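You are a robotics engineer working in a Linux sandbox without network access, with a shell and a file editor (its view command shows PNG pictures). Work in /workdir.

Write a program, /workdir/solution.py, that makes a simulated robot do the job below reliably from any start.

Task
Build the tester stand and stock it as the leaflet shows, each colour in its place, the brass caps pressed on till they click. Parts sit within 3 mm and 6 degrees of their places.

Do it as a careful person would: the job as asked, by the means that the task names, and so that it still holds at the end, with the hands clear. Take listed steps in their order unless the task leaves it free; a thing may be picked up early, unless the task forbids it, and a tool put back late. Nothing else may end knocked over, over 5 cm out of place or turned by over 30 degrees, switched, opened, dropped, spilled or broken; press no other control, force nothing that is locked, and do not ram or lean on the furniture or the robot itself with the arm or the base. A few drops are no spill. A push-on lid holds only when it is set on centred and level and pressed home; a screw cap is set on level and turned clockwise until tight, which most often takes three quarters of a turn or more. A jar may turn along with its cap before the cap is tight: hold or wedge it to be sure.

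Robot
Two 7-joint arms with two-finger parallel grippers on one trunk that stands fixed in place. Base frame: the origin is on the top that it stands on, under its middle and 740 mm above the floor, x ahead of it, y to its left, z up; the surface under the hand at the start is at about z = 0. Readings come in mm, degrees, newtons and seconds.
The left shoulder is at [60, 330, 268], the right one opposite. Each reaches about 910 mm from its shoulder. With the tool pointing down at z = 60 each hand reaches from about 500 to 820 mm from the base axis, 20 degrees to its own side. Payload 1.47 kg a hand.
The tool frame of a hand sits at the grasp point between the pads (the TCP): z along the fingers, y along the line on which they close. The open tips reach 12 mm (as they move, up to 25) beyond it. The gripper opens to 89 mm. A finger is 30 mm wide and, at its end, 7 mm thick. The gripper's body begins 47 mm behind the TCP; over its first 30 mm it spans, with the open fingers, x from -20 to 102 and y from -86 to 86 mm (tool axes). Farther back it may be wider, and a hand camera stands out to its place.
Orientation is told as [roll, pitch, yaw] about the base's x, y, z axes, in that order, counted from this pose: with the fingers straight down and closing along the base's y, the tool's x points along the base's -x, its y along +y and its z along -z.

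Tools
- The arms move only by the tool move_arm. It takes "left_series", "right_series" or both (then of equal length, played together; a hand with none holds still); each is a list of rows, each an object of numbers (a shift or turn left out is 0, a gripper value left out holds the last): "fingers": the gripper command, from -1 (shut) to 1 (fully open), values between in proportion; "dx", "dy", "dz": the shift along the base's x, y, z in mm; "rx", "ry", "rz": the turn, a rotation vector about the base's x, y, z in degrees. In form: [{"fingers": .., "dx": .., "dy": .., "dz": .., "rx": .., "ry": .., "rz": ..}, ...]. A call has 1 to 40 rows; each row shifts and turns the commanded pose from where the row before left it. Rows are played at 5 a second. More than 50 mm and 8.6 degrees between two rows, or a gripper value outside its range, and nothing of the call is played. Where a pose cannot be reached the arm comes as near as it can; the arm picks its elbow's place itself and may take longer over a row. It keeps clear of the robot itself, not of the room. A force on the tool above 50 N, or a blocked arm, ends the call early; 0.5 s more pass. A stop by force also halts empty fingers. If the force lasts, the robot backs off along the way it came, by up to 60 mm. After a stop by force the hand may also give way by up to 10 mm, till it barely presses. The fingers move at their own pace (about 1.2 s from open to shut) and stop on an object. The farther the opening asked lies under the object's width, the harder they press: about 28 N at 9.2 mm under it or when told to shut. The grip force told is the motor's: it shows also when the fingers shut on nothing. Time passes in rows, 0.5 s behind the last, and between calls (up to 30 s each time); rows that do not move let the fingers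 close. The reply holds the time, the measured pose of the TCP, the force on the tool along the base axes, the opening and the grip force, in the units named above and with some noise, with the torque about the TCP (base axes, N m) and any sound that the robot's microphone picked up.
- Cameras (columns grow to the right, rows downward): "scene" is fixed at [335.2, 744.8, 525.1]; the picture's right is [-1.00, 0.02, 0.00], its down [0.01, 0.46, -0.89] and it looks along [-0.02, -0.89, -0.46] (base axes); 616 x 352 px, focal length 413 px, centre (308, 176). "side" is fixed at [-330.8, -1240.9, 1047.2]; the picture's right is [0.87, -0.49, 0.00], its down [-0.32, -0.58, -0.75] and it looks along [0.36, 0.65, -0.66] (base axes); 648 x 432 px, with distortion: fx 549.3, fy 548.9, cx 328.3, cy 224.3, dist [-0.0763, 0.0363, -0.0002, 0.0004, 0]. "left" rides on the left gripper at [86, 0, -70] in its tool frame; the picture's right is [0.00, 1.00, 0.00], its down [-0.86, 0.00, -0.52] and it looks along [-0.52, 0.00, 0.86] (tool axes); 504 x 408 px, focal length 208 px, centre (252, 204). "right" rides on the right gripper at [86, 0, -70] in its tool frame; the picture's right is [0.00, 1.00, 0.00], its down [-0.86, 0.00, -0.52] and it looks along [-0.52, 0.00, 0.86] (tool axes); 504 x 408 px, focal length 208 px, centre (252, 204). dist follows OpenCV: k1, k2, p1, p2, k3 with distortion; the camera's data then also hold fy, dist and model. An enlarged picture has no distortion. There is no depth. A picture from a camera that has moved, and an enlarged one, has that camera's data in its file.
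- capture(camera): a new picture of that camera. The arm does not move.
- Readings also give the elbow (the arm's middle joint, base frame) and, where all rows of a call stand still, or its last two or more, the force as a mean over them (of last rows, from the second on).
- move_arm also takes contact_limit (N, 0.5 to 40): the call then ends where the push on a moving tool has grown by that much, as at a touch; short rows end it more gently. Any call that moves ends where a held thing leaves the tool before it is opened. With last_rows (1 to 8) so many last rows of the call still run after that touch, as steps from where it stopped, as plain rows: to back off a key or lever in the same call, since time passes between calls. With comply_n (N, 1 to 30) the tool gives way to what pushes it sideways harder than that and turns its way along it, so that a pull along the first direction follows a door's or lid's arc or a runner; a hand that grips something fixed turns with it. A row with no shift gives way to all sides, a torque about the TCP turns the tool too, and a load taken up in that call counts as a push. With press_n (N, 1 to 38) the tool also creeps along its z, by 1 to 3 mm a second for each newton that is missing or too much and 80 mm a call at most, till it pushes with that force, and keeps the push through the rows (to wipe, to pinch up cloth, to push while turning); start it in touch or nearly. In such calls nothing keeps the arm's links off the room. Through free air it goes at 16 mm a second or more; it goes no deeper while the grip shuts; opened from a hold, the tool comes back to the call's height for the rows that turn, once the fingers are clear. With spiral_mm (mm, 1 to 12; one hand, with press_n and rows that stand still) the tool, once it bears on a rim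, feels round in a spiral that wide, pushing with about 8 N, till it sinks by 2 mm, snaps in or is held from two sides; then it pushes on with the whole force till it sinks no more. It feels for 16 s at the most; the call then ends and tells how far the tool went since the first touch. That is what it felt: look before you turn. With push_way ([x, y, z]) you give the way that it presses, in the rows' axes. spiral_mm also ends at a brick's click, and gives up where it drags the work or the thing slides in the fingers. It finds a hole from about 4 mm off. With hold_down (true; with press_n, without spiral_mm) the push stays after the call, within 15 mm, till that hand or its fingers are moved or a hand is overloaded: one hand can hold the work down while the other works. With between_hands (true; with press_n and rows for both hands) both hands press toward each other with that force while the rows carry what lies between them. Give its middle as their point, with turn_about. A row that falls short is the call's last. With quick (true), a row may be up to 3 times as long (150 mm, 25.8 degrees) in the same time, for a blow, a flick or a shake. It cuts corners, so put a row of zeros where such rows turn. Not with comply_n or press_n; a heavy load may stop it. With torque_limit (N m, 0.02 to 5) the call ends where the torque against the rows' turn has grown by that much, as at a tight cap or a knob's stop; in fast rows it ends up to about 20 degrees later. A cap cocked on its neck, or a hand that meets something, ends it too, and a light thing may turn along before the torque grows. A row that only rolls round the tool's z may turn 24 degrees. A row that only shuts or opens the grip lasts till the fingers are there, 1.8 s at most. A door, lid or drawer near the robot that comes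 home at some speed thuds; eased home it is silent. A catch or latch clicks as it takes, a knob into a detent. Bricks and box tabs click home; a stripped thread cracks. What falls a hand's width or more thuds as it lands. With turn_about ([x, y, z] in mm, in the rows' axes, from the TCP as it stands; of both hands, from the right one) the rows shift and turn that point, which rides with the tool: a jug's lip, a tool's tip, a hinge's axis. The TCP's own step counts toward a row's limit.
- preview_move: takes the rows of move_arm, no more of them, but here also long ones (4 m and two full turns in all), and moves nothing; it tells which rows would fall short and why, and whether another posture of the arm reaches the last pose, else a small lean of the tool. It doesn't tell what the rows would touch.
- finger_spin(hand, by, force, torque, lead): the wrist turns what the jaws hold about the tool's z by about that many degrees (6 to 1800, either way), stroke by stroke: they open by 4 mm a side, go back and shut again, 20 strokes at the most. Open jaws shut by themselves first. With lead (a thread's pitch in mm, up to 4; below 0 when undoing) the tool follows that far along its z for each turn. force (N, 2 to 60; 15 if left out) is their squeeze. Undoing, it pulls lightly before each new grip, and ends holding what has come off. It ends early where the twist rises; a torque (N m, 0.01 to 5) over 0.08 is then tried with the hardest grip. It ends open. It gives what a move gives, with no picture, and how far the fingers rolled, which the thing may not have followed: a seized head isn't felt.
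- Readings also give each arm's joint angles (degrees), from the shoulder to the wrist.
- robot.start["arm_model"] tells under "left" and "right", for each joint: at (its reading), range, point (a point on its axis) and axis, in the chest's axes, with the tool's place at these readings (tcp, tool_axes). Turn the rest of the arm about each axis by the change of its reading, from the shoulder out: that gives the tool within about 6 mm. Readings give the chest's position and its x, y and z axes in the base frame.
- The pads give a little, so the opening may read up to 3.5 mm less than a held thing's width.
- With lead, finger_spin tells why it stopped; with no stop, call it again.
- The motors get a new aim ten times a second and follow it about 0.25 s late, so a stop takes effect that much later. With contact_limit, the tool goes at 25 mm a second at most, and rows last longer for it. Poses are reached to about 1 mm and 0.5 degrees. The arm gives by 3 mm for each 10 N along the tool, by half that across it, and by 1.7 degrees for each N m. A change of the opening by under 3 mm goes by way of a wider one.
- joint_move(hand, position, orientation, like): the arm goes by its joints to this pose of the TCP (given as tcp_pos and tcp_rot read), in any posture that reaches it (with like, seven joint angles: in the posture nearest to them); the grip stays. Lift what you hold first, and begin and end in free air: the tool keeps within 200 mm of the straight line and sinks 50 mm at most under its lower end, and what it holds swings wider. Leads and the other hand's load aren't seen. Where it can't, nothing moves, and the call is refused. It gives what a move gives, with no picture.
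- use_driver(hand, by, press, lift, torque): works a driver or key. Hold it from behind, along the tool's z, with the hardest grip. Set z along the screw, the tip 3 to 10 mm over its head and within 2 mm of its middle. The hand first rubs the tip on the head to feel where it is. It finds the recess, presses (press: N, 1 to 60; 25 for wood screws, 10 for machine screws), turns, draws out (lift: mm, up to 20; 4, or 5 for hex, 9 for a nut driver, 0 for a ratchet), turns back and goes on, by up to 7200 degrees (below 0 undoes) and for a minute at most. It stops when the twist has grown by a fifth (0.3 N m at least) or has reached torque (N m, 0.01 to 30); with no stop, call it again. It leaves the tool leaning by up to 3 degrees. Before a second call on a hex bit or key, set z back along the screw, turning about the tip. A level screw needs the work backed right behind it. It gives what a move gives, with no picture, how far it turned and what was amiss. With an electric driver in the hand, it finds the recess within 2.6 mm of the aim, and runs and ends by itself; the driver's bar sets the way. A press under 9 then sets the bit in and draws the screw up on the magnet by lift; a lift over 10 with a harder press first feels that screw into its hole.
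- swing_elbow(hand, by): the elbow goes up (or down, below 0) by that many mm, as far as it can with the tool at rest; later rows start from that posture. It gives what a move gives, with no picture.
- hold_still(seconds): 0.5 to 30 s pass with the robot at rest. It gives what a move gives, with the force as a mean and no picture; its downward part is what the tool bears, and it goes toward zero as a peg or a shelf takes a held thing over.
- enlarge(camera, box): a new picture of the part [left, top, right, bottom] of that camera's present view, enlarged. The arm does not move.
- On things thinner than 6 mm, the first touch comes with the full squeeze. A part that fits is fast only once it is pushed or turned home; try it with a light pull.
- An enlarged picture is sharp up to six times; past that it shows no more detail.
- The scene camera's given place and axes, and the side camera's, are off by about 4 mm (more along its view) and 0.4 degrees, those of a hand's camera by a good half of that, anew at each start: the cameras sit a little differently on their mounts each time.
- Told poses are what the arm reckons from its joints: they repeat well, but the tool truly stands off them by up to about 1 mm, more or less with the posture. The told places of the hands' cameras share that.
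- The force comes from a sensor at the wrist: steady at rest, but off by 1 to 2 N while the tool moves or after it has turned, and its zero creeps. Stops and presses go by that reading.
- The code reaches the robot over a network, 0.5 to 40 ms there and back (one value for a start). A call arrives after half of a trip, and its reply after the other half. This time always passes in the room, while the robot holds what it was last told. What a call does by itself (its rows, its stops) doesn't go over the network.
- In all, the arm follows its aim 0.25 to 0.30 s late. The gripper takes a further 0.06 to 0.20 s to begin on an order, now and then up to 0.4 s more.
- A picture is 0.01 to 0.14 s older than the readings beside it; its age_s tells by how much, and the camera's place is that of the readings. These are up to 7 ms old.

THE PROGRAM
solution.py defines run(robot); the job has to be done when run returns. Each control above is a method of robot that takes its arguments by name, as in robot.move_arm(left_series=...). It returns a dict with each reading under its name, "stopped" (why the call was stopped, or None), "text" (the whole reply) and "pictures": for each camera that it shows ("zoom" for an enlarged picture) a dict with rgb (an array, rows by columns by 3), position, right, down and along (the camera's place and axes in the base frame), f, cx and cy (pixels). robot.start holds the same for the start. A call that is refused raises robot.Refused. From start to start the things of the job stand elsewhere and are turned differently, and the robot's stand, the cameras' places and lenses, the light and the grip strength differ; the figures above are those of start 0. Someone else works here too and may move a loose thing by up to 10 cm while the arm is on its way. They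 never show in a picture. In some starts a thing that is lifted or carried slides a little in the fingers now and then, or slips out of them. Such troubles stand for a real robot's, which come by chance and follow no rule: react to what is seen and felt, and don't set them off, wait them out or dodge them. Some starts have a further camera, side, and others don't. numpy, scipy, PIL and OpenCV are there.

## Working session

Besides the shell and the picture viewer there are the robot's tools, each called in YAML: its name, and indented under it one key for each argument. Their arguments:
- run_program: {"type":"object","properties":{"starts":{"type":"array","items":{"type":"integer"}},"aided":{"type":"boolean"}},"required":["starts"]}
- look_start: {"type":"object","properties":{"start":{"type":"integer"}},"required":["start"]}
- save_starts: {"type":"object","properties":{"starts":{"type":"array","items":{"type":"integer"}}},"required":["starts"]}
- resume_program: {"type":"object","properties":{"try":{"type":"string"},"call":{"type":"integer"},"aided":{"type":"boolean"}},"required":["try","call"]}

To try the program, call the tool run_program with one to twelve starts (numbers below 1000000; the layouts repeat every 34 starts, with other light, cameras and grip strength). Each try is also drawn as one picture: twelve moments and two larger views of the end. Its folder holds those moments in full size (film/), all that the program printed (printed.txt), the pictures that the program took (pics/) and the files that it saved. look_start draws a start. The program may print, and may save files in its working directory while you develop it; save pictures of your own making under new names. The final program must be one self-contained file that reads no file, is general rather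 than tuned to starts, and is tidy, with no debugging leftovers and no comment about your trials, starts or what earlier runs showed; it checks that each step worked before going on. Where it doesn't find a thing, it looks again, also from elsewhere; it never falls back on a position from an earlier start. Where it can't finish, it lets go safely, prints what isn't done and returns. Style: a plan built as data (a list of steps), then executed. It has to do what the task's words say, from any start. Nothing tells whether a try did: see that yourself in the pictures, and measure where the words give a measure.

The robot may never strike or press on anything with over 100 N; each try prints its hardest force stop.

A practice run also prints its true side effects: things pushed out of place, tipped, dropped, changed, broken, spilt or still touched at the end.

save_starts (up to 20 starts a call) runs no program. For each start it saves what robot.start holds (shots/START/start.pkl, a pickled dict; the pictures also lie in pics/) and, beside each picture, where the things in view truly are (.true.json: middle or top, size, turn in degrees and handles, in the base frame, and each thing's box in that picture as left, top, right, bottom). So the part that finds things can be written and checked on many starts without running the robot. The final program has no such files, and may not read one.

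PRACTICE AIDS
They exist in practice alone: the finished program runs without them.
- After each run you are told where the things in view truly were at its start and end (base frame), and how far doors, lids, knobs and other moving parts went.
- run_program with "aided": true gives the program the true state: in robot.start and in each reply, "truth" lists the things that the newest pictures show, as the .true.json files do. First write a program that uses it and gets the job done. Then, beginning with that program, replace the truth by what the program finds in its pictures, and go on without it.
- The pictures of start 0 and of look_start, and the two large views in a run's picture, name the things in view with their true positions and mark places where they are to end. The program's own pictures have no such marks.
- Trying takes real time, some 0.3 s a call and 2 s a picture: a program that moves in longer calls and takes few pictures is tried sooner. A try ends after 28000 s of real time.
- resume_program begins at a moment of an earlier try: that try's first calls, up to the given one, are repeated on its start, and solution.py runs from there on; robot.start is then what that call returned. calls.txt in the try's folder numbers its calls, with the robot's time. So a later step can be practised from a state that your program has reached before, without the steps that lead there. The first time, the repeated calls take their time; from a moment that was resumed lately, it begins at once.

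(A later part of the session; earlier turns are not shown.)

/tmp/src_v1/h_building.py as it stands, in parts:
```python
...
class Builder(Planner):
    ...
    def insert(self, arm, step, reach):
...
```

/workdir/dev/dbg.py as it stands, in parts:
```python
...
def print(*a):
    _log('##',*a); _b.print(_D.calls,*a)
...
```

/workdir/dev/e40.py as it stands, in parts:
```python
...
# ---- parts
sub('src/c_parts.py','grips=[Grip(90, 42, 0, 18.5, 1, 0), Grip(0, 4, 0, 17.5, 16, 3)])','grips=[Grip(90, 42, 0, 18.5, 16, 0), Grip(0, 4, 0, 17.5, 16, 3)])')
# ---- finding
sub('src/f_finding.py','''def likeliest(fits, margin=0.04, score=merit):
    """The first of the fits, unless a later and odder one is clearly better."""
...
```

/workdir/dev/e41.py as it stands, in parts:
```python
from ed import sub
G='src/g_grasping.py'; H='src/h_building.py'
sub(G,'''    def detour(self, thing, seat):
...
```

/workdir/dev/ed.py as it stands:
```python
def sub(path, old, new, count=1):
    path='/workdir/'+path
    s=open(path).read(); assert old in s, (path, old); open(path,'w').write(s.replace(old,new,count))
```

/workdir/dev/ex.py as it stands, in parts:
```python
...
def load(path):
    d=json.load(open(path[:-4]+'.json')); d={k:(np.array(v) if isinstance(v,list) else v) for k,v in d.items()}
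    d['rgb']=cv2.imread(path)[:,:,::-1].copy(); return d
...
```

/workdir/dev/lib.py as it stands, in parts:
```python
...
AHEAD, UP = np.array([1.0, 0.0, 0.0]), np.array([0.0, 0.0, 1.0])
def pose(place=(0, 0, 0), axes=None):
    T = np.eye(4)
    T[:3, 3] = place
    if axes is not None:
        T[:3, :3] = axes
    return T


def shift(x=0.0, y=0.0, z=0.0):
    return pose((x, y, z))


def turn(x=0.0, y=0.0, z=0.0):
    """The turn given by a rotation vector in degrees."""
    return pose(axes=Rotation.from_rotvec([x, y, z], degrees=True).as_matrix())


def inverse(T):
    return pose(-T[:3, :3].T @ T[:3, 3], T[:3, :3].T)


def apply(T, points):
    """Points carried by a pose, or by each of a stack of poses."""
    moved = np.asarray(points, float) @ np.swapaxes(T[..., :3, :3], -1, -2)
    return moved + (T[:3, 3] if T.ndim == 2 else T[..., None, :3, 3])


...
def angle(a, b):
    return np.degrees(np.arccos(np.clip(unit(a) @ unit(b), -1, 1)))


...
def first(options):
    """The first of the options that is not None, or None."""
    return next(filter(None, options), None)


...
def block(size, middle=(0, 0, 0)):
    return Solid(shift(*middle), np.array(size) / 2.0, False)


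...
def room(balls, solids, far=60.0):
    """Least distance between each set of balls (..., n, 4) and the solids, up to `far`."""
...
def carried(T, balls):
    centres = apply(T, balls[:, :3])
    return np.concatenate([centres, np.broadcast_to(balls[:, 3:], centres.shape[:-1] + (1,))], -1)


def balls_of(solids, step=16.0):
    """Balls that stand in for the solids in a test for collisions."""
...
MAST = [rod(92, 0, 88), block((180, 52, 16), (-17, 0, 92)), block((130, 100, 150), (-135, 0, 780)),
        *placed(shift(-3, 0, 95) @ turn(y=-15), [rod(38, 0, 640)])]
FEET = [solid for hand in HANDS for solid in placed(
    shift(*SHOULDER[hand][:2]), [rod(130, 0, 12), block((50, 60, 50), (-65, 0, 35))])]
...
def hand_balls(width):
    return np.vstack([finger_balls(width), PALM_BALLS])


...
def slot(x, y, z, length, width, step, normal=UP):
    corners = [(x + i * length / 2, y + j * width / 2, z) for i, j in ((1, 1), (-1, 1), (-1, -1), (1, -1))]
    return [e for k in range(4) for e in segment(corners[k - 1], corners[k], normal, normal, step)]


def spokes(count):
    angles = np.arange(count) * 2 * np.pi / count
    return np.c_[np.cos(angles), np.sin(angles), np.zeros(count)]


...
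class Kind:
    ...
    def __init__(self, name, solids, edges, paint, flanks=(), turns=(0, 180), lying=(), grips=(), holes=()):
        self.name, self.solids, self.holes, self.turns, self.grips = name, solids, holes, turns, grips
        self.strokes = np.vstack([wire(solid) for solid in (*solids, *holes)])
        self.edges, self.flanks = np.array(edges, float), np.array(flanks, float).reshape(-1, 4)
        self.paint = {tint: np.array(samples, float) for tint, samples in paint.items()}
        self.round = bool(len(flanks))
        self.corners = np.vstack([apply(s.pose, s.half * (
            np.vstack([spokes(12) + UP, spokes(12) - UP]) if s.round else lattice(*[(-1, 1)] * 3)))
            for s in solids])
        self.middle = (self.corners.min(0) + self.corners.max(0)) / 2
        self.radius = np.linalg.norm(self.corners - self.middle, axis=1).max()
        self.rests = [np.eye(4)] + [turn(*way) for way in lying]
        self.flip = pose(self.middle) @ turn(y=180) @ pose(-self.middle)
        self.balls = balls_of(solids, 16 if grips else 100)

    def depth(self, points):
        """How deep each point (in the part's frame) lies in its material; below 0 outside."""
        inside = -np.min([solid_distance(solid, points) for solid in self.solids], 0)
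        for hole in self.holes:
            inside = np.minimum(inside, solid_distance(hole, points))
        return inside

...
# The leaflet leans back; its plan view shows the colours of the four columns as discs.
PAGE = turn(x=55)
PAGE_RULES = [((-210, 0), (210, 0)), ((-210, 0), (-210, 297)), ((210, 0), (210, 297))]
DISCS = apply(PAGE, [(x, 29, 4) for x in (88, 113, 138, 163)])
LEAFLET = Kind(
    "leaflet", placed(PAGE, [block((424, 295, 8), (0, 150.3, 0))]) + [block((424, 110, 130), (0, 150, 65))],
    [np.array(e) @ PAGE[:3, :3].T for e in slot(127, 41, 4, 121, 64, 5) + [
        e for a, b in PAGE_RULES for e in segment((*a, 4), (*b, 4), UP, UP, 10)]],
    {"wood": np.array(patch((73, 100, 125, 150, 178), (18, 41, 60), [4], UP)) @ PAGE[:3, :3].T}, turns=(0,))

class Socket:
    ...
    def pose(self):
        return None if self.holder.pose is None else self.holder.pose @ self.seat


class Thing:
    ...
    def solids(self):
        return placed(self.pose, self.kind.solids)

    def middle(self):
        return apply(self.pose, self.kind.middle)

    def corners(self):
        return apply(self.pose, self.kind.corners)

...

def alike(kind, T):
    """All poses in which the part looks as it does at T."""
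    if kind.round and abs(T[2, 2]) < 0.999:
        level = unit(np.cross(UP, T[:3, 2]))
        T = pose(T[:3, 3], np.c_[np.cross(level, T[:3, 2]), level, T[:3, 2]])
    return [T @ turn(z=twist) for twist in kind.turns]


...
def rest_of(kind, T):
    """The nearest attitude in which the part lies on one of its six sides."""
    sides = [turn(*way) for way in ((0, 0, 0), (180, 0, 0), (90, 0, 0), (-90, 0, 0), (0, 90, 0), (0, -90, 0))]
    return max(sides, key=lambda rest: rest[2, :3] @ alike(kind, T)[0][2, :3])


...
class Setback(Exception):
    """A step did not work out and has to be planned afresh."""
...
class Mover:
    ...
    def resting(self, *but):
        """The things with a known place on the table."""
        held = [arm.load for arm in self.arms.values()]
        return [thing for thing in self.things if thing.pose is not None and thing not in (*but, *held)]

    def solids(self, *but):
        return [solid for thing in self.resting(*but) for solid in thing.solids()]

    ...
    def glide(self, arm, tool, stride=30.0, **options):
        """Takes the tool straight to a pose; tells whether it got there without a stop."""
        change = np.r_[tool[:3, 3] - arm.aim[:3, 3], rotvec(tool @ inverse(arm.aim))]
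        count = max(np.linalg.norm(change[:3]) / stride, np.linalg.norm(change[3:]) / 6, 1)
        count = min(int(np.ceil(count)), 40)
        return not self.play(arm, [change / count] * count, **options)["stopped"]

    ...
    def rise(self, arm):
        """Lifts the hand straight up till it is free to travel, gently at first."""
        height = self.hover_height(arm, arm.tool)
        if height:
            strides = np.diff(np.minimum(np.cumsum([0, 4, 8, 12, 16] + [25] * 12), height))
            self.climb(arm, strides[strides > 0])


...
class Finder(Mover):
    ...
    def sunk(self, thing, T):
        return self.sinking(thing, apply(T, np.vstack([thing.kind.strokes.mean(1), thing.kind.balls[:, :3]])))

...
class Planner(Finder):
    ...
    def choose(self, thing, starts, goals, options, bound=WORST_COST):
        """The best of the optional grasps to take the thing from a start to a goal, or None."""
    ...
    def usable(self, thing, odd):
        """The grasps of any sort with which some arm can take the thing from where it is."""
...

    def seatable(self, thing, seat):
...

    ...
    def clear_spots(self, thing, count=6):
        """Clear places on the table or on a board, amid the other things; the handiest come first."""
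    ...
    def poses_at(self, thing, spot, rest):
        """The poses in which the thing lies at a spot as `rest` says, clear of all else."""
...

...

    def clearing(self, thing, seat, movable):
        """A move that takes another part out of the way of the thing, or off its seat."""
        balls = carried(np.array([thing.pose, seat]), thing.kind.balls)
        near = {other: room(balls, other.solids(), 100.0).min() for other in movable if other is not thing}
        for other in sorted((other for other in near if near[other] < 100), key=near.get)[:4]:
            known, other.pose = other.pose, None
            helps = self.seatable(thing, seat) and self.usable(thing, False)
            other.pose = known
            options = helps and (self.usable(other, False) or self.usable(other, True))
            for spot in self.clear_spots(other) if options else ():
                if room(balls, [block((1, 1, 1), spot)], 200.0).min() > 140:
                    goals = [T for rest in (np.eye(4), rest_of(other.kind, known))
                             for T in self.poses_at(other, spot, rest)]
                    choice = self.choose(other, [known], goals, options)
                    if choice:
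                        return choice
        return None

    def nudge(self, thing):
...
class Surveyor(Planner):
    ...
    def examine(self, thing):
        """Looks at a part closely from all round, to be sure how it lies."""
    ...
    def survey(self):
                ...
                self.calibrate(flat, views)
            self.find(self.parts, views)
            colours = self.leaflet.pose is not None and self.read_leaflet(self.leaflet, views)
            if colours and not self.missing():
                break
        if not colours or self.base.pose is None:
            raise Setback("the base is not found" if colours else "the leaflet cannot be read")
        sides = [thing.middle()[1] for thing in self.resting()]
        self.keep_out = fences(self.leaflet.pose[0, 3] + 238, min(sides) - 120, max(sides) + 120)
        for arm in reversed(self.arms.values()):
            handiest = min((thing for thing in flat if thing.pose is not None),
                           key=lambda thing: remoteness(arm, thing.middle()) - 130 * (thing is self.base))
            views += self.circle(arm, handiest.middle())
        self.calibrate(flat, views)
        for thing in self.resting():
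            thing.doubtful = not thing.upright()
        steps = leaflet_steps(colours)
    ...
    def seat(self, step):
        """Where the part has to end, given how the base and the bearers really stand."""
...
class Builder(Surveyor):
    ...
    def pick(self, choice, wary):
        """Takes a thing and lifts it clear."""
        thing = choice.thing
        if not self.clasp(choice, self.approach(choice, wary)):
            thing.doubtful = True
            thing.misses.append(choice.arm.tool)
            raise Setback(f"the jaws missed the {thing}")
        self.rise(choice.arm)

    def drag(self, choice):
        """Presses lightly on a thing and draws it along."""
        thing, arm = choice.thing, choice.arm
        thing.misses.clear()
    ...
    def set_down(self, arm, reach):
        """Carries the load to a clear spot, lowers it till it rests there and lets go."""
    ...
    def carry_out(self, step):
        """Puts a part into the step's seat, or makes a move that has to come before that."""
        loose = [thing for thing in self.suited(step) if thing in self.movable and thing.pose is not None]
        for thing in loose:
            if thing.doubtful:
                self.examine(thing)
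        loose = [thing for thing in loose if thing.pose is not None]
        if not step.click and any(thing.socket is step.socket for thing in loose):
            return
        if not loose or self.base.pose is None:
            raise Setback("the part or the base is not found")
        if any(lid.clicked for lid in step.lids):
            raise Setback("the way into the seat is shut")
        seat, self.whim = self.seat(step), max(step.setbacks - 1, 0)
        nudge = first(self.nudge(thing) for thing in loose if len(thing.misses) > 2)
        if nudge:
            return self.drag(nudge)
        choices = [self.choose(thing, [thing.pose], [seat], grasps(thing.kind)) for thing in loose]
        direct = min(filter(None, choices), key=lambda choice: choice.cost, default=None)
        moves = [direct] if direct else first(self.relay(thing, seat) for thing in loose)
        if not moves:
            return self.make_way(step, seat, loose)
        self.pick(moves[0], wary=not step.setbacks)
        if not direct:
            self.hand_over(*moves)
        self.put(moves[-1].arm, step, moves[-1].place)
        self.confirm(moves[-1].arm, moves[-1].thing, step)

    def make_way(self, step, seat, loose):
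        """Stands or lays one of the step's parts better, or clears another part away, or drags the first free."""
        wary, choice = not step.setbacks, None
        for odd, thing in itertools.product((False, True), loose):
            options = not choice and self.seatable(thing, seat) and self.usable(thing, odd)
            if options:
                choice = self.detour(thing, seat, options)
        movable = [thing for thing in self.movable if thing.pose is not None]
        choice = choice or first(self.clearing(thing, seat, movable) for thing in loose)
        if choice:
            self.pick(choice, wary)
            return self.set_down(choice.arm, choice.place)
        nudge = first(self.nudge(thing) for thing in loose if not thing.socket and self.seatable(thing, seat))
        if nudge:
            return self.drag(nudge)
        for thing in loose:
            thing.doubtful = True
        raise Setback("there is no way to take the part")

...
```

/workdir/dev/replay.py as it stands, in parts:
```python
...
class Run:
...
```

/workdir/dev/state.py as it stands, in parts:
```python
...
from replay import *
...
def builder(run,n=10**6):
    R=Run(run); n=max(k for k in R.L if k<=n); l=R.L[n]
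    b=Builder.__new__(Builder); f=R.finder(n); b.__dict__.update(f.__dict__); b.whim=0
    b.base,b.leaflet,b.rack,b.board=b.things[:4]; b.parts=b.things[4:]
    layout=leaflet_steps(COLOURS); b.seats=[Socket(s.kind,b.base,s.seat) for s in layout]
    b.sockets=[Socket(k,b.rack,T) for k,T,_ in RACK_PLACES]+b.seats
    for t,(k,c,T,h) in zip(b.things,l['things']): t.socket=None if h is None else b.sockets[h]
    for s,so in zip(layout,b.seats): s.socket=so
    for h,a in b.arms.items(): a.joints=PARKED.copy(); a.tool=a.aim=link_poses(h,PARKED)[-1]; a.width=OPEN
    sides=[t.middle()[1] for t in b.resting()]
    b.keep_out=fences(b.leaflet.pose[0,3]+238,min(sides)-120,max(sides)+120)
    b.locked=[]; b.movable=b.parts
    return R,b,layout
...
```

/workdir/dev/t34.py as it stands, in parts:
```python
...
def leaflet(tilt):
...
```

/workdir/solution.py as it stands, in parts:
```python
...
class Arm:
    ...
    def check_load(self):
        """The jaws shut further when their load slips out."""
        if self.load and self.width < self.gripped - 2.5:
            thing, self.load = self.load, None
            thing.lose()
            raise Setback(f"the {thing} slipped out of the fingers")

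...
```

View /workdir/m.png

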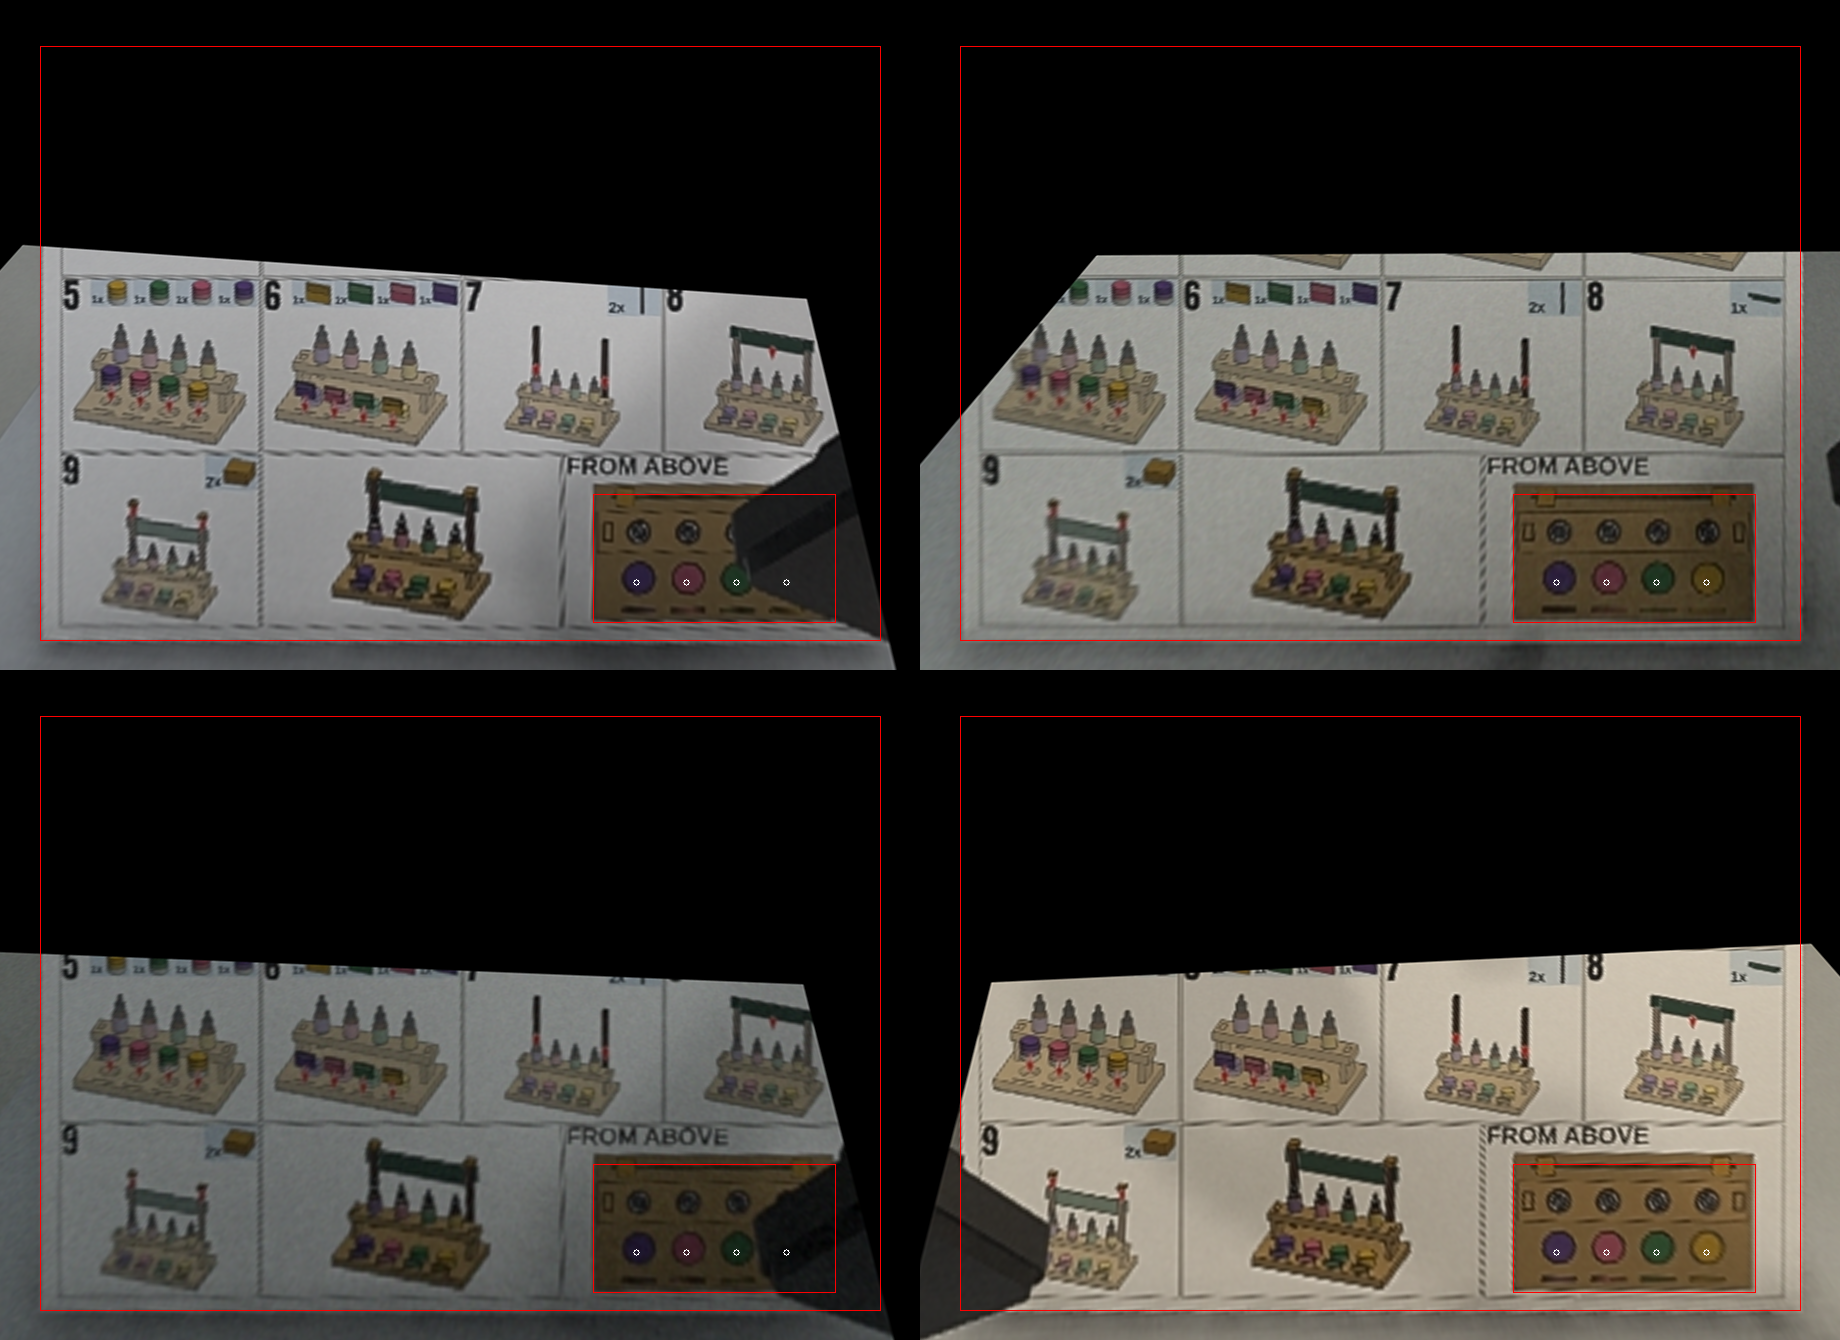

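```bash
cd /workdir; cp -r src dev/src_035; cp dev/lib.py dev/lib_035.py; sed -n 1,94p src/a_geom.py | grep -n "def \|^import\|^from"; python3 - <<'E'
import sys; sys.path.insert(0,'dev')
from ed import sub
sub('src/c_parts.py','''PAGE = turn(x=55)
PAGE_RULES = [((-210, 0), (210, 0)), ((-210, 0), (-210, 297)), ((210, 0), (210, 297))]
DISCS = apply(PAGE, [(x, 29, 4) for x in (88, 113, 138, 163)])''','''PAGE = turn(x=60)
PAGE_RULES = [((-210, 6), (210, 6)), ((-210, 6), (-210, 303)), ((210, 6), (210, 303))]
DISCS = apply(PAGE, [(x, 37, 4) for x in (88, 113, 138, 163)])''')
sub('src/c_parts.py','block((424, 295, 8), (0, 150.3, 0))','block((424, 306, 8), (0, 155.5, 0))')
sub('src/c_parts.py','slot(127, 41, 4, 121, 64, 5)','slot(127, 50, 4, 121, 69, 5)')
sub('src/c_parts.py','(18, 41, 60), [4]','(25, 48, 70), [4]')
sub('src/h_building.py','self.leaflet.pose[0, 3] + 238','self.leaflet.pose[0, 3] + 241')
sub('dev/state.py','b.leaflet.pose[0,3]+238','b.leaflet.pose[0,3]+239')

sub('src/g_grasping.py','''    def clearing(self, thing, seat, movable):
        """A move that takes another part out of the way of the thing, or off its seat."""
        balls = carried(np.array([thing.pose, seat]), thing.kind.balls)
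        near = {other: room(balls, other.solids(), 100.0).min() for other in movable if other is not thing}
        for other in sorted((other for other in near if near[other] < 100), key=near.get)[:4]:
            known, other.pose = other.pose, None
            helps = self.seatable(thing, seat) and self.usable(thing, False)
            other.pose = known
            options = helps and (self.usable(other, False) or self.usable(other, True))
            for spot in self.clear_spots(other) if options else ():
                if room(balls, [block((1, 1, 1), spot)], 200.0).min() > 140:
                    goals = [T for rest in (np.eye(4), rest_of(other.kind, known))
                             for T in self.poses_at(other, spot, rest)]
                    choice = self.choose(other, [known], goals, options)
                    if choice:
                        return choice
        return None
''','''    def overhead(self, thing, T, least=1.5):
        """The other parts that the thing runs into, by at least so much, on its way straight up from T."""
        column = np.array([shift(z=lift) @ T for lift in range(0, 130, 4)])
        balls = carried(column[::2], thing.kind.balls)
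        return [other for other in self.resting(thing)
                if other.kind.grips and room(balls, other.solids(), 15.0).min() < 12
                and overlap(thing.kind, other.kind, inverse(other.pose) @ column) > least]

    def way_out(self, arm):
        """The shortest level shift that brings the load out from under a higher part, or None."""
        thing, foot = arm.load, arm.load.corners()[:, 2].min()
        roofs = {other for other in self.overhead(thing, thing.pose, 0) if other.corners()[:, 2].min() > foot + 10}
        for length, way in itertools.product((10, 20, 35, 55), spokes(16)) if roofs else ():
            path = np.array([pose(part * length * way + np.sign(part) * 2 * UP) for part in np.linspace(0, 1, 9)])
            rubbing = np.maximum(self.sunk(thing, path @ thing.pose), 0)
            clear = room(carried(path @ arm.tool, hand_balls(arm.width)), self.solids() + MAST + FEET, 5.0)
            if (rubbing.max() < rubbing[0] + 0.5 and clear.min() > min(clear[0], 2) - 0.5
                    and not roofs.intersection(self.overhead(thing, path[-1] @ thing.pose, -4))):
                return path[-1]
        return None

    def removal(self, other, thing, seat):
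        """A move that takes another part to a clear spot well away from the thing and its seat, or None."""
        balls = carried(np.array([thing.pose, seat]), thing.kind.balls)
        options = self.usable(other, False) or self.usable(other, True)
        spots = [spot for spot in (self.clear_spots(other) if options else ())
                 if room(balls, [block((1, 1, 1), spot)], 200.0).min() > 140]
        rests = (np.eye(4), rest_of(other.kind, other.pose))
        goals = ([T for rest in rests for T in self.poses_at(other, spot, rest)] for spot in spots)
        return first(self.choose(other, [other.pose], poses, options) for poses in goals)

    def clearing(self, thing, seat, movable):
        """A move that takes away a part which keeps the hands from the thing or from its seat."""
        balls = carried(np.array([thing.pose, seat]), thing.kind.balls)
        near = {other: room(balls, other.solids(), 100.0).min() for other in movable if other is not thing}
        for other in sorted((other for other in near if near[other] < 100), key=near.get)[:4]:
            known, other.pose = other.pose, None
            helps = self.seatable(thing, seat) and self.usable(thing, False)
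            other.pose = known
            choice = helps and self.removal(other, thing, seat)
            if choice:
                return choice
        return None
''')
sub('src/c_parts.py','''        self.balls = balls_of(solids, 16 if grips else 100)
''','''        self.balls = balls_of(solids, 16 if grips else 100)
        self.probes = np.vstack([self.strokes.mean(1), self.balls[:, :3]])
''')
sub('src/f_finding.py','apply(T, np.vstack([thing.kind.strokes.mean(1), thing.kind.balls[:, :3]]))','apply(T, thing.kind.probes)')
sub('src/c_parts.py','''def alike(kind, T):''','''def overlap(kind, other, poses):
    """How deep a part runs into one of another kind, at worst, in these poses in the other's frame."""
    return max(outer.depth(apply(T, inner.probes[inner.depth(inner.probes) > -0.5])).max()
               for inner, outer, T in ((kind, other, poses), (other, kind, np.linalg.inv(poses))))


def alike(kind, T):''')
sub('src/h_building.py','''            raise Setback(f"the jaws missed the {thing}")
        self.rise(choice.arm)
''','''            raise Setback(f"the jaws missed the {thing}")
        aside = self.way_out(choice.arm)
        if aside is not None:
            self.glide(choice.arm, aside @ choice.arm.aim, 5, contact_limit=5)
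        self.rise(choice.arm)
''')
sub('src/h_building.py','''        nudge = first(self.nudge(thing) for thing in loose if len(thing.misses) > 2)
''','''        loose = [thing for thing in loose if any(thing in self.overhead(twin, seat) for twin in loose)] or loose
        if any(self.uncover(step, seat, thing) for thing in loose):
            return
        nudge = first(self.nudge(thing) for thing in loose if len(thing.misses) > 2)
''')
sub('src/h_building.py','''    def make_way(self, step, seat, loose):''','''    def uncover(self, step, seat, thing):
        """Deals with a part that lies on the thing or over its seat; tells whether anything was done."""
        for other in self.overhead(thing, seat) + self.overhead(thing, thing.pose):
            if other in self.movable and other.doubtful:
                self.examine(other)
                return True
            choice = other in self.movable and self.removal(other, thing, seat)
            if choice:
                self.pick(choice, not step.setbacks)
                self.set_down(choice.arm, choice.place)
                return True
        return False

    def make_way(self, step, seat, loose):''')
E
cat src/[a-z]_*.py > dev/lib.py; python3 -m py_compile dev/lib.py; grep -n "def first" -A4 src/a_geom.py; md5sum solution.py
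```

```text
7:import contextlib
8:import itertools
9:import re
10:from collections import namedtuple
12:import cv2
13:import numpy as np
14:from scipy.sparse.csgraph import dijkstra
15:from scipy.spatial.transform import Rotation
22:def pose(place=(0, 0, 0), axes=None):
30:def shift(x=0.0, y=0.0, z=0.0):
34:def turn(x=0.0, y=0.0, z=0.0):
39:def inverse(T):
43:def apply(T, points):
49:def rotvec(axes):
53:def gap(A, B):
59:def unit(v):
63:def angle(a, b):
67:def heading(v):
71:def yaw_of(T):
76:def twisted(T, twists):
85:def first(options):
90:def ramp(values, low, high):
94:def lattice(*axes):
85:def first(options):
86-    """The first of the options that is not None, or None."""
87-    return next(filter(None, options), None)
88-
89-
81a6ef85c03d419a48a6018a8ac0d20a  solution.py
```

```bash
cd /workdir/dev; cat > t35.py <<'E'
from state import *
import re,time,sys
tot=0; t0=time.process_time(); tt=0
for d in sorted(glob.glob('/workdir/runs/03[1-4]_*')):
    if not os.path.exists(d+'/looks.pkl'): continue
    lines=[l for l in open(d+'/log.txt') if ' PICK ' in l]
    R=Run(d); 
    import state; state.Run=lambda r:R
    for l in lines:
        n=int(l.split()[0]); p,q=[np.array(x.split(),float) for x in re.findall(r'\[([^\]]*)\]',l)[:2]]
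        ks=[k for k in R.L if k>n]
        if not ks: continue
        _,b,steps=builder(d,min(ks))
        if b.base.pose is None: continue
        th=near(b,p)
        if np.linalg.norm(th.middle()-p)>3: continue
        tot+=1; t=time.process_time()
        up=b.overhead(th,th.pose); up0=[o for o in b.overhead(th,th.pose,0) if o.corners()[:,2].min()>th.corners()[:,2].min()+10]
        seat=[s.pose() for s in b.seats if s.kind is th.kind and np.linalg.norm(apply(s.pose(),th.kind.middle)-q)<6]
        down=b.overhead(th,seat[0]) if seat else []
        tt+=time.process_time()-t
        if up or down or up0: print(d[-12:],n,th,p,'tilt %d'%angle(th.pose[:3,2],UP),'UP',[(str(o),bool(o.socket)) for o in up],'ROOF',[str(o) for o in up0],'SEAT',[(str(o),bool(o.socket),o.middle().round().tolist()) for o in down],flush=True)
print(tot,'picks',tt/tot,'s each')
E
sed -i '1i import os' t35.py; time python3 t35.py
```

```text
/031_start40 529 brass cap [227. 156.  16.] tilt 0 UP [] ROOF [] SEAT [('forked post', True, [350.0, -127.0, 122.0])]
/031_start40 574 brass cap [  -2. -122.    7.] tilt 0 UP [] ROOF [] SEAT [('forked post', True, [338.0, -347.0, 121.0])]
/031_start41 519 brass cap [428. 128.  16.] tilt 0 UP [] ROOF [] SEAT [('forked post', True, [100.0, -56.0, 121.0])]
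/031_start41 579 brass cap [317. 224.  16.] tilt 0 UP [] ROOF [] SEAT [('forked post', True, [318.0, -26.0, 121.0])]
/031_start42 485 brass cap [397. 114.   7.] tilt 0 UP [] ROOF [] SEAT [('forked post', True, [347.0, 290.0, 122.0])]
/031_start42 508 brass cap [124. 450.   7.] tilt 0 UP [] ROOF [] SEAT [('forked post', True, [334.0, 70.0, 121.0])]
/031_start44 574 brass cap [130. -21.   7.] tilt 0 UP [] ROOF [] SEAT [('forked post', True, [350.0, -9.0, 121.0])]
/031_start44 597 brass cap [305. 408.   7.] tilt 0 UP [] ROOF [] SEAT [('forked post', True, [350.0, -230.0, 121.0])]
/031_start45 626 brass cap [234.  -6.  16.] tilt 0 UP [] ROOF [] SEAT [('forked post', True, [409.0, -187.0, 121.0])]
/031_start45 689 brass cap [160. 195.   7.] tilt 0 UP [] ROOF [] SEAT [('forked post', True, [626.0, -222.0, 121.0])]
/031_start46 471 brass cap [449.  79.   7.] tilt 0 UP [] ROOF [] SEAT [('forked post', True, [274.0, -153.0, 121.0])]
/031_start46 495 brass cap [112. 233.   7.] tilt 0 UP [] ROOF [] SEAT [('forked post', True, [108.0, -8.0, 121.0])]
/031_start46 505 brass cap [112. 232.   7.] tilt 0 UP [] ROOF [] SEAT [('forked post', True, [108.0, -8.0, 121.0])]
/031_start46 549 brass cap [111. 232.   7.] tilt 0 UP [] ROOF [] SEAT [('forked post', True, [108.0, -8.0, 121.0])]
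/031_start46 616 brass cap [111. 232.   7.] tilt 0 UP [] ROOF [] SEAT [('forked post', True, [108.0, -8.0, 121.0])]
/031_start46 686 brass cap [109. 228.   6.] tilt 0 UP [] ROOF [] SEAT [('forked post', True, [108.0, -8.0, 121.0])]
/031_start46 704 brass cap [109. 228.   8.] tilt 5 UP [] ROOF [] SEAT [('forked post', True, [108.0, -8.0, 121.0])]
/031_start46 744 brass cap [109. 228.   6.] tilt 0 UP [] ROOF [] SEAT [('forked post', True, [108.0, -8.0, 121.0])]
/031_start47 491 brass cap [377. 206.  16.] tilt 0 UP [] ROOF [] SEAT [('forked post', True, [351.0, -9.0, 121.0])]
/031_start47 513 brass cap [286. 220.  16.] tilt 0 UP [] ROOF [] SEAT [('forked post', True, [351.0, -230.0, 121.0])]
/031_start48 495 brass cap [413. -65.   7.] tilt 0 UP [] ROOF [] SEAT [('forked post', True, [340.0, -17.0, 122.0])]
/031_start48 520 brass cap [201.  57.  14.] tilt 29 UP [] ROOF [] SEAT [('forked post', True, [331.0, -237.0, 121.0])]
/031_start49 477 brass cap [437. 120.   7.] tilt 0 UP [] ROOF [] SEAT [('forked post', True, [350.0, 90.0, 121.0])]
/031_start49 504 brass cap [103. 160.   7.] tilt 0 UP [] ROOF [] SEAT [('forked post', True, [350.0, -130.0, 121.0])]
/031_start50 478 brass cap [307. 103.  12.] tilt 35 UP [] ROOF [] SEAT [('forked post', True, [345.0, 25.0, 122.0])]
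/031_start50 537 brass cap [ 459. -115.   11.] tilt 89 UP [] ROOF [] SEAT [('forked post', True, [345.0, -196.0, 121.0])]
/031_start50 557 brass cap [ 459. -114.   12.] tilt 90 UP [] ROOF [] SEAT [('forked post', True, [345.0, -196.0, 121.0])]
/031_start51 522 brass cap [246. -31.   7.] tilt 0 UP [] ROOF [] SEAT [('forked post', True, [547.0, -222.0, 121.0])]
/031_start51 543 brass cap [216.  51.  12.] tilt 26 UP [] ROOF [] SEAT [('forked post', True, [327.0, -234.0, 121.0])]
/032_start68 558 brass cap [197.  89.  16.] tilt 0 UP [] ROOF [] SEAT [('forked post', True, [191.0, -184.0, 121.0])]
/032_start68 580 brass cap [198.  90.  16.] tilt 0 UP [] ROOF [] SEAT [('forked post', True, [191.0, -184.0, 121.0])]
/032_start68 615 brass cap [141. 215.   6.] tilt 0 UP [] ROOF [] SEAT [('forked post', True, [409.0, -211.0, 121.0])]
/032_start70 660 brass cap [330. 381.   7.] tilt 0 UP [] ROOF [] SEAT [('forked post', True, [524.0, -255.0, 122.0])]
/032_start70 684 brass cap [289. 308.  12.] tilt 25 UP [] ROOF [] SEAT [('forked post', True, [304.0, -251.0, 121.0])]
/032_start72 583 brass cap [311. 399.   9.] tilt 6 UP [] ROOF [] SEAT [('forked post', True, [302.0, 36.0, 121.0])]
/032_start72 606 brass cap [311. 400.   7.] tilt 0 UP [] ROOF [] SEAT [('forked post', True, [302.0, 36.0, 121.0])]
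/032_start72 626 brass cap [ 66. 227.   7.] tilt 0 UP [] ROOF [] SEAT [('forked post', True, [295.0, -184.0, 122.0])]
/032_start72 648 brass cap [ 66. 228.   7.] tilt 0 UP [] ROOF [] SEAT [('forked post', True, [295.0, -184.0, 122.0])]
/032_start72 657 brass cap [ 66. 228.   7.] tilt 0 UP [] ROOF [] SEAT [('forked post', True, [295.0, -184.0, 122.0])]
/032_start72 679 brass cap [ 66. 228.   7.] tilt 0 UP [] ROOF [] SEAT [('forked post', True, [295.0, -184.0, 122.0])]
/032_start72 688 brass cap [ 66. 228.   7.] tilt 0 UP [] ROOF [] SEAT [('forked post', True, [295.0, -184.0, 122.0])]
/032_start77 580 brass cap [451. 278.  15.] tilt 33 UP [] ROOF [] SEAT [('forked post', True, [346.0, 1.0, 122.0])]
/032_start77 622 brass cap [142.  75.   7.] tilt 0 UP [] ROOF [] SEAT [('forked post', True, [344.0, -220.0, 121.0])]
/032_start77 649 brass cap [143.  75.   7.] tilt 0 UP [] ROOF [] SEAT [('forked post', True, [344.0, -220.0, 121.0])]
/032_start79 589 brass cap [234.  -6.  16.] tilt 0 UP [] ROOF [] SEAT [('forked post', True, [409.0, -187.0, 121.0])]
/032_start79 628 brass cap [160. 196.   7.] tilt 0 UP [] ROOF [] SEAT [('forked post', True, [626.0, -222.0, 122.0])]
/032_start86 614 brass cap [324. 357.   7.] tilt 0 UP [] ROOF [] SEAT [('forked post', True, [342.0, -7.0, 121.0])]
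/032_start86 639 brass cap [269. 301.  13.] tilt 28 UP [] ROOF [] SEAT [('forked post', True, [364.0, -226.0, 121.0])]
/032_start86 662 brass cap [314. 377.   7.] tilt 0 UP [] ROOF [] SEAT [('forked post', True, [364.0, -226.0, 121.0])]
/032_start87 582 brass cap [416. 347.  16.] tilt 0 UP [] ROOF [] SEAT [('forked post', True, [350.0, 90.0, 121.0])]
/032_start87 607 brass cap [100. 233.   7.] tilt 0 UP [] ROOF [] SEAT [('forked post', True, [351.0, -129.0, 121.0])]
/032_start87 616 brass cap [100. 233.   7.] tilt 0 UP [] ROOF [] SEAT [('forked post', True, [351.0, -129.0, 121.0])]
/032_start87 623 brass cap [100. 233.   7.] tilt 0 UP [] ROOF [] SEAT [('forked post', True, [351.0, -129.0, 121.0])]
/032_start87 650 brass cap [100. 233.   7.] tilt 0 UP [] ROOF [] SEAT [('forked post', True, [351.0, -129.0, 121.0])]
/032_start87 659 brass cap [100. 233.   7.] tilt 0 UP [] ROOF [] SEAT [('forked post', True, [351.0, -129.0, 121.0])]
/032_start87 666 brass cap [100. 233.   7.] tilt 0 UP [] ROOF [] SEAT [('forked post', True, [351.0, -129.0, 121.0])]
/032_start87 690 brass cap [100. 233.   7.] tilt 0 UP [] ROOF [] SEAT [('forked post', True, [351.0, -129.0, 121.0])]
/032_start87 731 brass cap [ 26. 132.   7.] tilt 0 UP [] ROOF [] SEAT [('forked post', True, [351.0, -129.0, 121.0])]
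034_start108 651 brass cap [227. 156.  16.] tilt 0 UP [] ROOF [] SEAT [('forked post', True, [349.0, -127.0, 121.0])]
034_start108 679 brass cap [  -2. -123.    7.] tilt 0 UP [] ROOF [] SEAT [('forked post', True, [337.0, -347.0, 121.0])]
034_start111 716 brass cap [451. 278.  14.] tilt 33 UP [] ROOF [] SEAT [('forked post', True, [346.0, 1.0, 122.0])]
034_start111 742 brass cap [142.  75.   7.] tilt 0 UP [] ROOF [] SEAT [('forked post', True, [344.0, -218.0, 121.0])]
034_start113 915 brass cap [233.  -6.  16.] tilt 0 UP [] ROOF [] SEAT [('forked post', True, [409.0, -186.0, 121.0])]
034_start113 978 brass cap [160. 196.   7.] tilt 0 UP [] ROOF [] SEAT [('forked post', True, [626.0, -220.0, 121.0])]
034_start115 896 brass cap [378. 206.  16.] tilt 0 UP [] ROOF [] SEAT [('forked post', True, [350.0, -11.0, 121.0])]
034_start115 933 brass cap [286. 221.  16.] tilt 0 UP [] ROOF [] SEAT [('forked post', True, [350.0, -231.0, 121.0])]
034_start118 573 brass cap [307. 103.  12.] tilt 34 UP [] ROOF [] SEAT [('forked post', True, [345.0, 24.0, 121.0])]
034_start118 644 brass cap [ 480. -156.   11.] tilt 89 UP [] ROOF [] SEAT [('forked post', True, [346.0, -196.0, 121.0])]
034_start119 647 brass cap [246. -30.   7.] tilt 0 UP [] ROOF [] SEAT [('forked post', True, [546.0, -221.0, 121.0])]
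034_start119 668 brass cap [215.  51.  12.] tilt 26 UP [] ROOF [] SEAT [('forked post', True, [327.0, -234.0, 121.0])]
034_start120 570 brass cap [324. 356.   6.] tilt 0 UP [] ROOF [] SEAT [('forked post', True, [341.0, -7.0, 121.0])]
034_start120 590 brass cap [476. 330.   7.] tilt 0 UP [] ROOF [] SEAT [('forked post', True, [341.0, -7.0, 121.0])]
034_start120 618 brass cap [269. 300.  13.] tilt 26 UP [] ROOF [] SEAT [('forked post', True, [363.0, -227.0, 120.0])]
034_start136 770 brass cap [197.  89.  16.] tilt 0 UP [] ROOF [] SEAT [('forked post', True, [190.0, -185.0, 121.0])]
034_start136 791 brass cap [141. 215.   7.] tilt 0 UP [] ROOF [] SEAT [('forked post', True, [409.0, -210.0, 121.0])]
034_start136 821 brass cap [162. 138.   7.] tilt 0 UP [] ROOF [] SEAT [('forked post', True, [409.0, -210.0, 121.0])]
034_start136 856 brass cap [123. 218.   7.] tilt 0 UP [] ROOF [] SEAT [('forked post', True, [409.0, -210.0, 121.0])]
034_start137 646 brass cap [263. 188.  16.] tilt 0 UP [] ROOF [] SEAT [('forked post', True, [349.0, -111.0, 121.0])]
034_start137 671 brass cap [301.  33.  16.] tilt 0 UP [] ROOF [] SEAT [('forked post', True, [349.0, -111.0, 121.0])]
034_start137 692 brass cap [263. 188.  16.] tilt 0 UP [] ROOF [] SEAT [('forked post', True, [350.0, -329.0, 121.0])]
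034_start137 724 brass cap [372. 311.   7.] tilt 0 UP [] ROOF [] SEAT [('forked post', True, [350.0, -329.0, 121.0])]
910 picks 0.006049859392307684 s each
real	0m7.089s
user	0m6.898s
sys	0m0.336s
```

```bash
cd /workdir; for d in runs/033_* runs/034_*; do s=${d##*start}; echo "== $d (layout $((s%34))) calls $(wc -l < $d/calls.txt) $(md5sum < $d/solution.py | cut -c1-6)"; cut -c1-150 $d/printed.txt | sed 's/^[0-9]* //' | awk '{ if (NR<=30) printf "%s; ", $0 } END {print ""}' | sed 's/ at [-+][0-9]* mm//g; s/slipped out of the fingers/SLIP/g' | cut -c1-900; done
```

```text
== runs/033_start102 (layout 0) calls 436 afd26f
purple name plate: the purple name plate SLIP; purple name plate: the purple name plate does not go in; pink name plate: the pink name plate SLIP; green name plate: the green name plate SLIP; green name plate: the green name plate has moved; green name plate: the green name plate has moved; green name plate: the jaws missed the green name plate; Not done: cheek; cheek; shelf; purple serum bottle; pink serum bottle; green serum bottle at +3; 
== runs/033_start103 (layout 1) calls 307 afd26f
purple name plate: the purple name plate SLIP; pink name plate: the pink name plate SLIP; pink name plate: the cheek SLIP; pink name plate: the pink name plate is not where it was; green name plate: the green name plate SLIP; pink name plate: the pink name plate SLIP; Not done: cheek; cheek; shelf; purple serum bottle; pink serum bottle; green serum bottle at +3; 
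== runs/033_start104 (layout 2) calls 382 afd26f
purple name plate: the purple name plate SLIP; purple name plate: the jaws missed the purple name plate; pink name plate: the pink name plate SLIP; pink name plate: the pink name plate does not go in; green name plate: the green name plate SLIP; Not done: cheek; cheek; shelf; purple serum bottle; pink serum bottle; green serum bottle at +3; 
== runs/033_start105 (layout 3) calls 295 afd26f
purple name plate: the purple name plate SLIP; purple name plate: the purple name plate does not go in; pink name plate: the hand does not get down to the pink name plate; pink name plate: the hand does not get down to the pink name plate; pink name plate: the pink name plate SLIP; green name plate: the green name plate SLIP; Not done: cheek; cheek; shelf; purple serum bottle; pink serum bottle; green serum bottle at +3; 
== runs/033_start106 (layout 4) calls 200 afd26f
purple name plate: the purple name plate SLIP; pink name plate: the pink name plate SLIP; green name plate: the green name plate SLIP; Not done: cheek; cheek; shelf; purple serum bottle; pink serum bottle; green serum bottle at +3; 
== runs/033_start107 (layout 5) calls 192 afd26f
purple name plate: the purple name plate SLIP; pink name plate: the pink name plate SLIP; green name plate: the green name plate SLIP; Not done: cheek; cheek; shelf; purple serum bottle; pink serum bottle; green serum bottle at +3; 
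== runs/033_start109 (layout 7) calls 192 afd26f
purple name plate: the purple name plate SLIP; pink name plate: the pink name plate SLIP; green name plate: the green name plate SLIP; Not done: cheek; cheek; shelf; purple serum bottle; pink serum bottle; green serum bottle at +3; 
== runs/033_start110 (layout 8) calls 196 afd26f
purple name plate: the purple name plate SLIP; pink name plate: the pink name plate SLIP; green name plate: the green name plate SLIP; Not done: cheek; cheek; shelf; purple serum bottle; pink serum bottle; green serum bottle at +3; 
== runs/033_start112 (layout 10) calls 283 afd26f
purple name plate: the purple name plate SLIP; purple name plate: the purple name plate is not where it was; pink name plate: the pink name plate SLIP; pink name plate: the hand does not get down to the pink name plate; Not done: cheek; cheek; shelf; purple serum bottle; pink serum bottle; green serum bottle at +3; 
== runs/033_start114 (layout 12) calls 291 afd26f
purple name plate: the purple name plate SLIP; pink name plate: the pink name plate SLIP; pink name plate: the pink name plate is not where it was; green name plate: the green name plate SLIP; Not done: cheek; cheek; shelf; purple serum bottle; pink serum bottle; green serum bottle at +3; 
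== runs/034_start108 (layout 6) calls 850 72e334
cheek: the cheek SLIP; green serum bottle: the green serum bottle SLIP; purple cream jar: the purple cream jar has moved; purple cream jar: the purple cream jar has moved; green cream jar: the green cream jar SLIP; green name plate: the green name plate SLIP; brass cap: the brass cap SLIP; brass cap: there is no way to take the part; brass cap: there is no way to take the part; brass cap: there is no way to take the part; brass cap: there is no way to take the part; brass cap: there is no way to take the part; brass cap: there is no way to take the part; brass cap: there is no way to take the part; brass cap: there is no way to take the part; brass cap: there is no way to take the part; brass cap: there is no way to take the part; brass cap: there is no way to take the part; brass cap: there is no way to take the part; brass cap: there is no way to take the part; Not done: brass cap; 
== runs/034_start111 (layout 9) calls 774 72e334
cheek: the cheek does not go in; shelf: the shelf SLIP; green cream jar: the green cream jar SLIP; green name plate: the green name plate SLIP; header sign: the header sign SLIP; The stand is built and stocked.; 
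== runs/034_start113 (layout 11) calls 1022 72e334
cheek: the cheek SLIP; cheek: the cheek is not where it was; pink serum bottle: the hand does not get down to the pink serum bottle; yellow name plate: the yellow name plate SLIP; forked post: the forked post SLIP; forked post: the right hand does not get hold of the forked post; forked post: the forked post has moved; forked post: the forked post has moved; forked post: the forked post has moved; forked post: the forked post has moved; forked post: there is no way to take the part; forked post: the part or the base is not found; header sign: the header sign SLIP; The stand is built and stocked.; 
== runs/034_start115 (layout 13) calls 965 72e334
shelf: the shelf SLIP; pink name plate: the pink name plate SLIP; forked post: the forked post SLIP; forked post: the forked post is not where it was; header sign: the header sign SLIP; header sign: the header sign does not go in; header sign: the header sign does not go in; The stand is built and stocked.; 
== runs/034_start116 (layout 14) calls 1348 72e334
cheek: the cheek SLIP; yellow serum bottle: the yellow serum bottle SLIP; header sign: the header sign SLIP; header sign: the header sign has moved; purple cream jar: the purple cream jar has moved; pink cream jar: the hand does not get down to the pink cream jar; header sign: the header sign does not go in; header sign: the header sign does not go in; header sign: the header sign does not go in; CAPPED; 
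== runs/034_start117 (layout 15) calls 280 72e334
cheek: the cheek SLIP; cheek: there is no way to take the part; cheek: there is no way to take the part; cheek: there is no way to take the part; cheek: there is no way to take the part; cheek: there is no way to take the part; cheek: there is no way to take the part; cheek: there is no way to take the part; cheek: there is no way to take the part; cheek: there is no way to take the part; cheek: there is no way to take the part; cheek: there is no way to take the part; cheek: there is no way to take the part; cheek: there is no way to take the part; Not done: cheek; shelf; purple serum bottle; pink serum bottle; green serum bottle; yellow serum; 
== runs/034_start118 (layout 16) calls 682 72e334
cheek: the cheek SLIP; shelf: the shelf SLIP; yellow name plate: the yellow name plate SLIP; header sign: the header sign SLIP; The stand is built and stocked.; 
== runs/034_start119 (layout 17) calls 703 72e334
cheek: the cheek SLIP; yellow serum bottle: the yellow serum bottle SLIP; yellow cream jar: the yellow cream jar SLIP; pink name plate: the pink name plate SLIP; forked post: the forked post SLIP; The stand is built and stocked.; 
== runs/034_start120 (layout 18) calls 652 72e334
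shelf: the shelf SLIP; pink name plate: the pink name plate SLIP; forked post: the forked post SLIP; header sign: the header sign SLIP; brass cap: the brass cap SLIP; The stand is built and stocked.; 
== runs/034_start121 (layout 19) calls 336 72e334
cheek: the cheek SLIP; cheek: the cheek is not where it was; cheek: the cheek is not where it was; cheek: the part or the base is not found; cheek: the cheek is not where it was; cheek: the cheek is not where it was; cheek: the cheek is not where it was; cheek: the cheek is not where it was; cheek: the cheek is not where it was; cheek: the cheek is not where it was; cheek: the cheek is not where it was; cheek: the cheek is not where it was; cheek: the cheek is not where it was; cheek: the cheek is not where it was; Not done: cheek; shelf; purple serum bottle; pink serum bottle; green serum bottle; yellow serum; 
== runs/034_start136 (layout 0) calls 891 72e334
shelf: the shelf SLIP; pink serum bottle: the pink serum bottle SLIP; pink name plate: the pink name plate SLIP; brass cap: the brass cap SLIP; brass cap: the brass cap is not where it was; The stand is built and stocked.; 
== runs/034_start137 (layout 1) calls 760 72e334
cheek: the cheek SLIP; shelf: the shelf SLIP; shelf: the shelf SLIP; shelf: the shelf SLIP; yellow name plate: the yellow name plate SLIP; forked post: the forked post SLIP; header sign: the header sign SLIP; brass cap: the brass cap SLIP; brass cap: the brass cap SLIP; The stand is built and stocked.; 
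```

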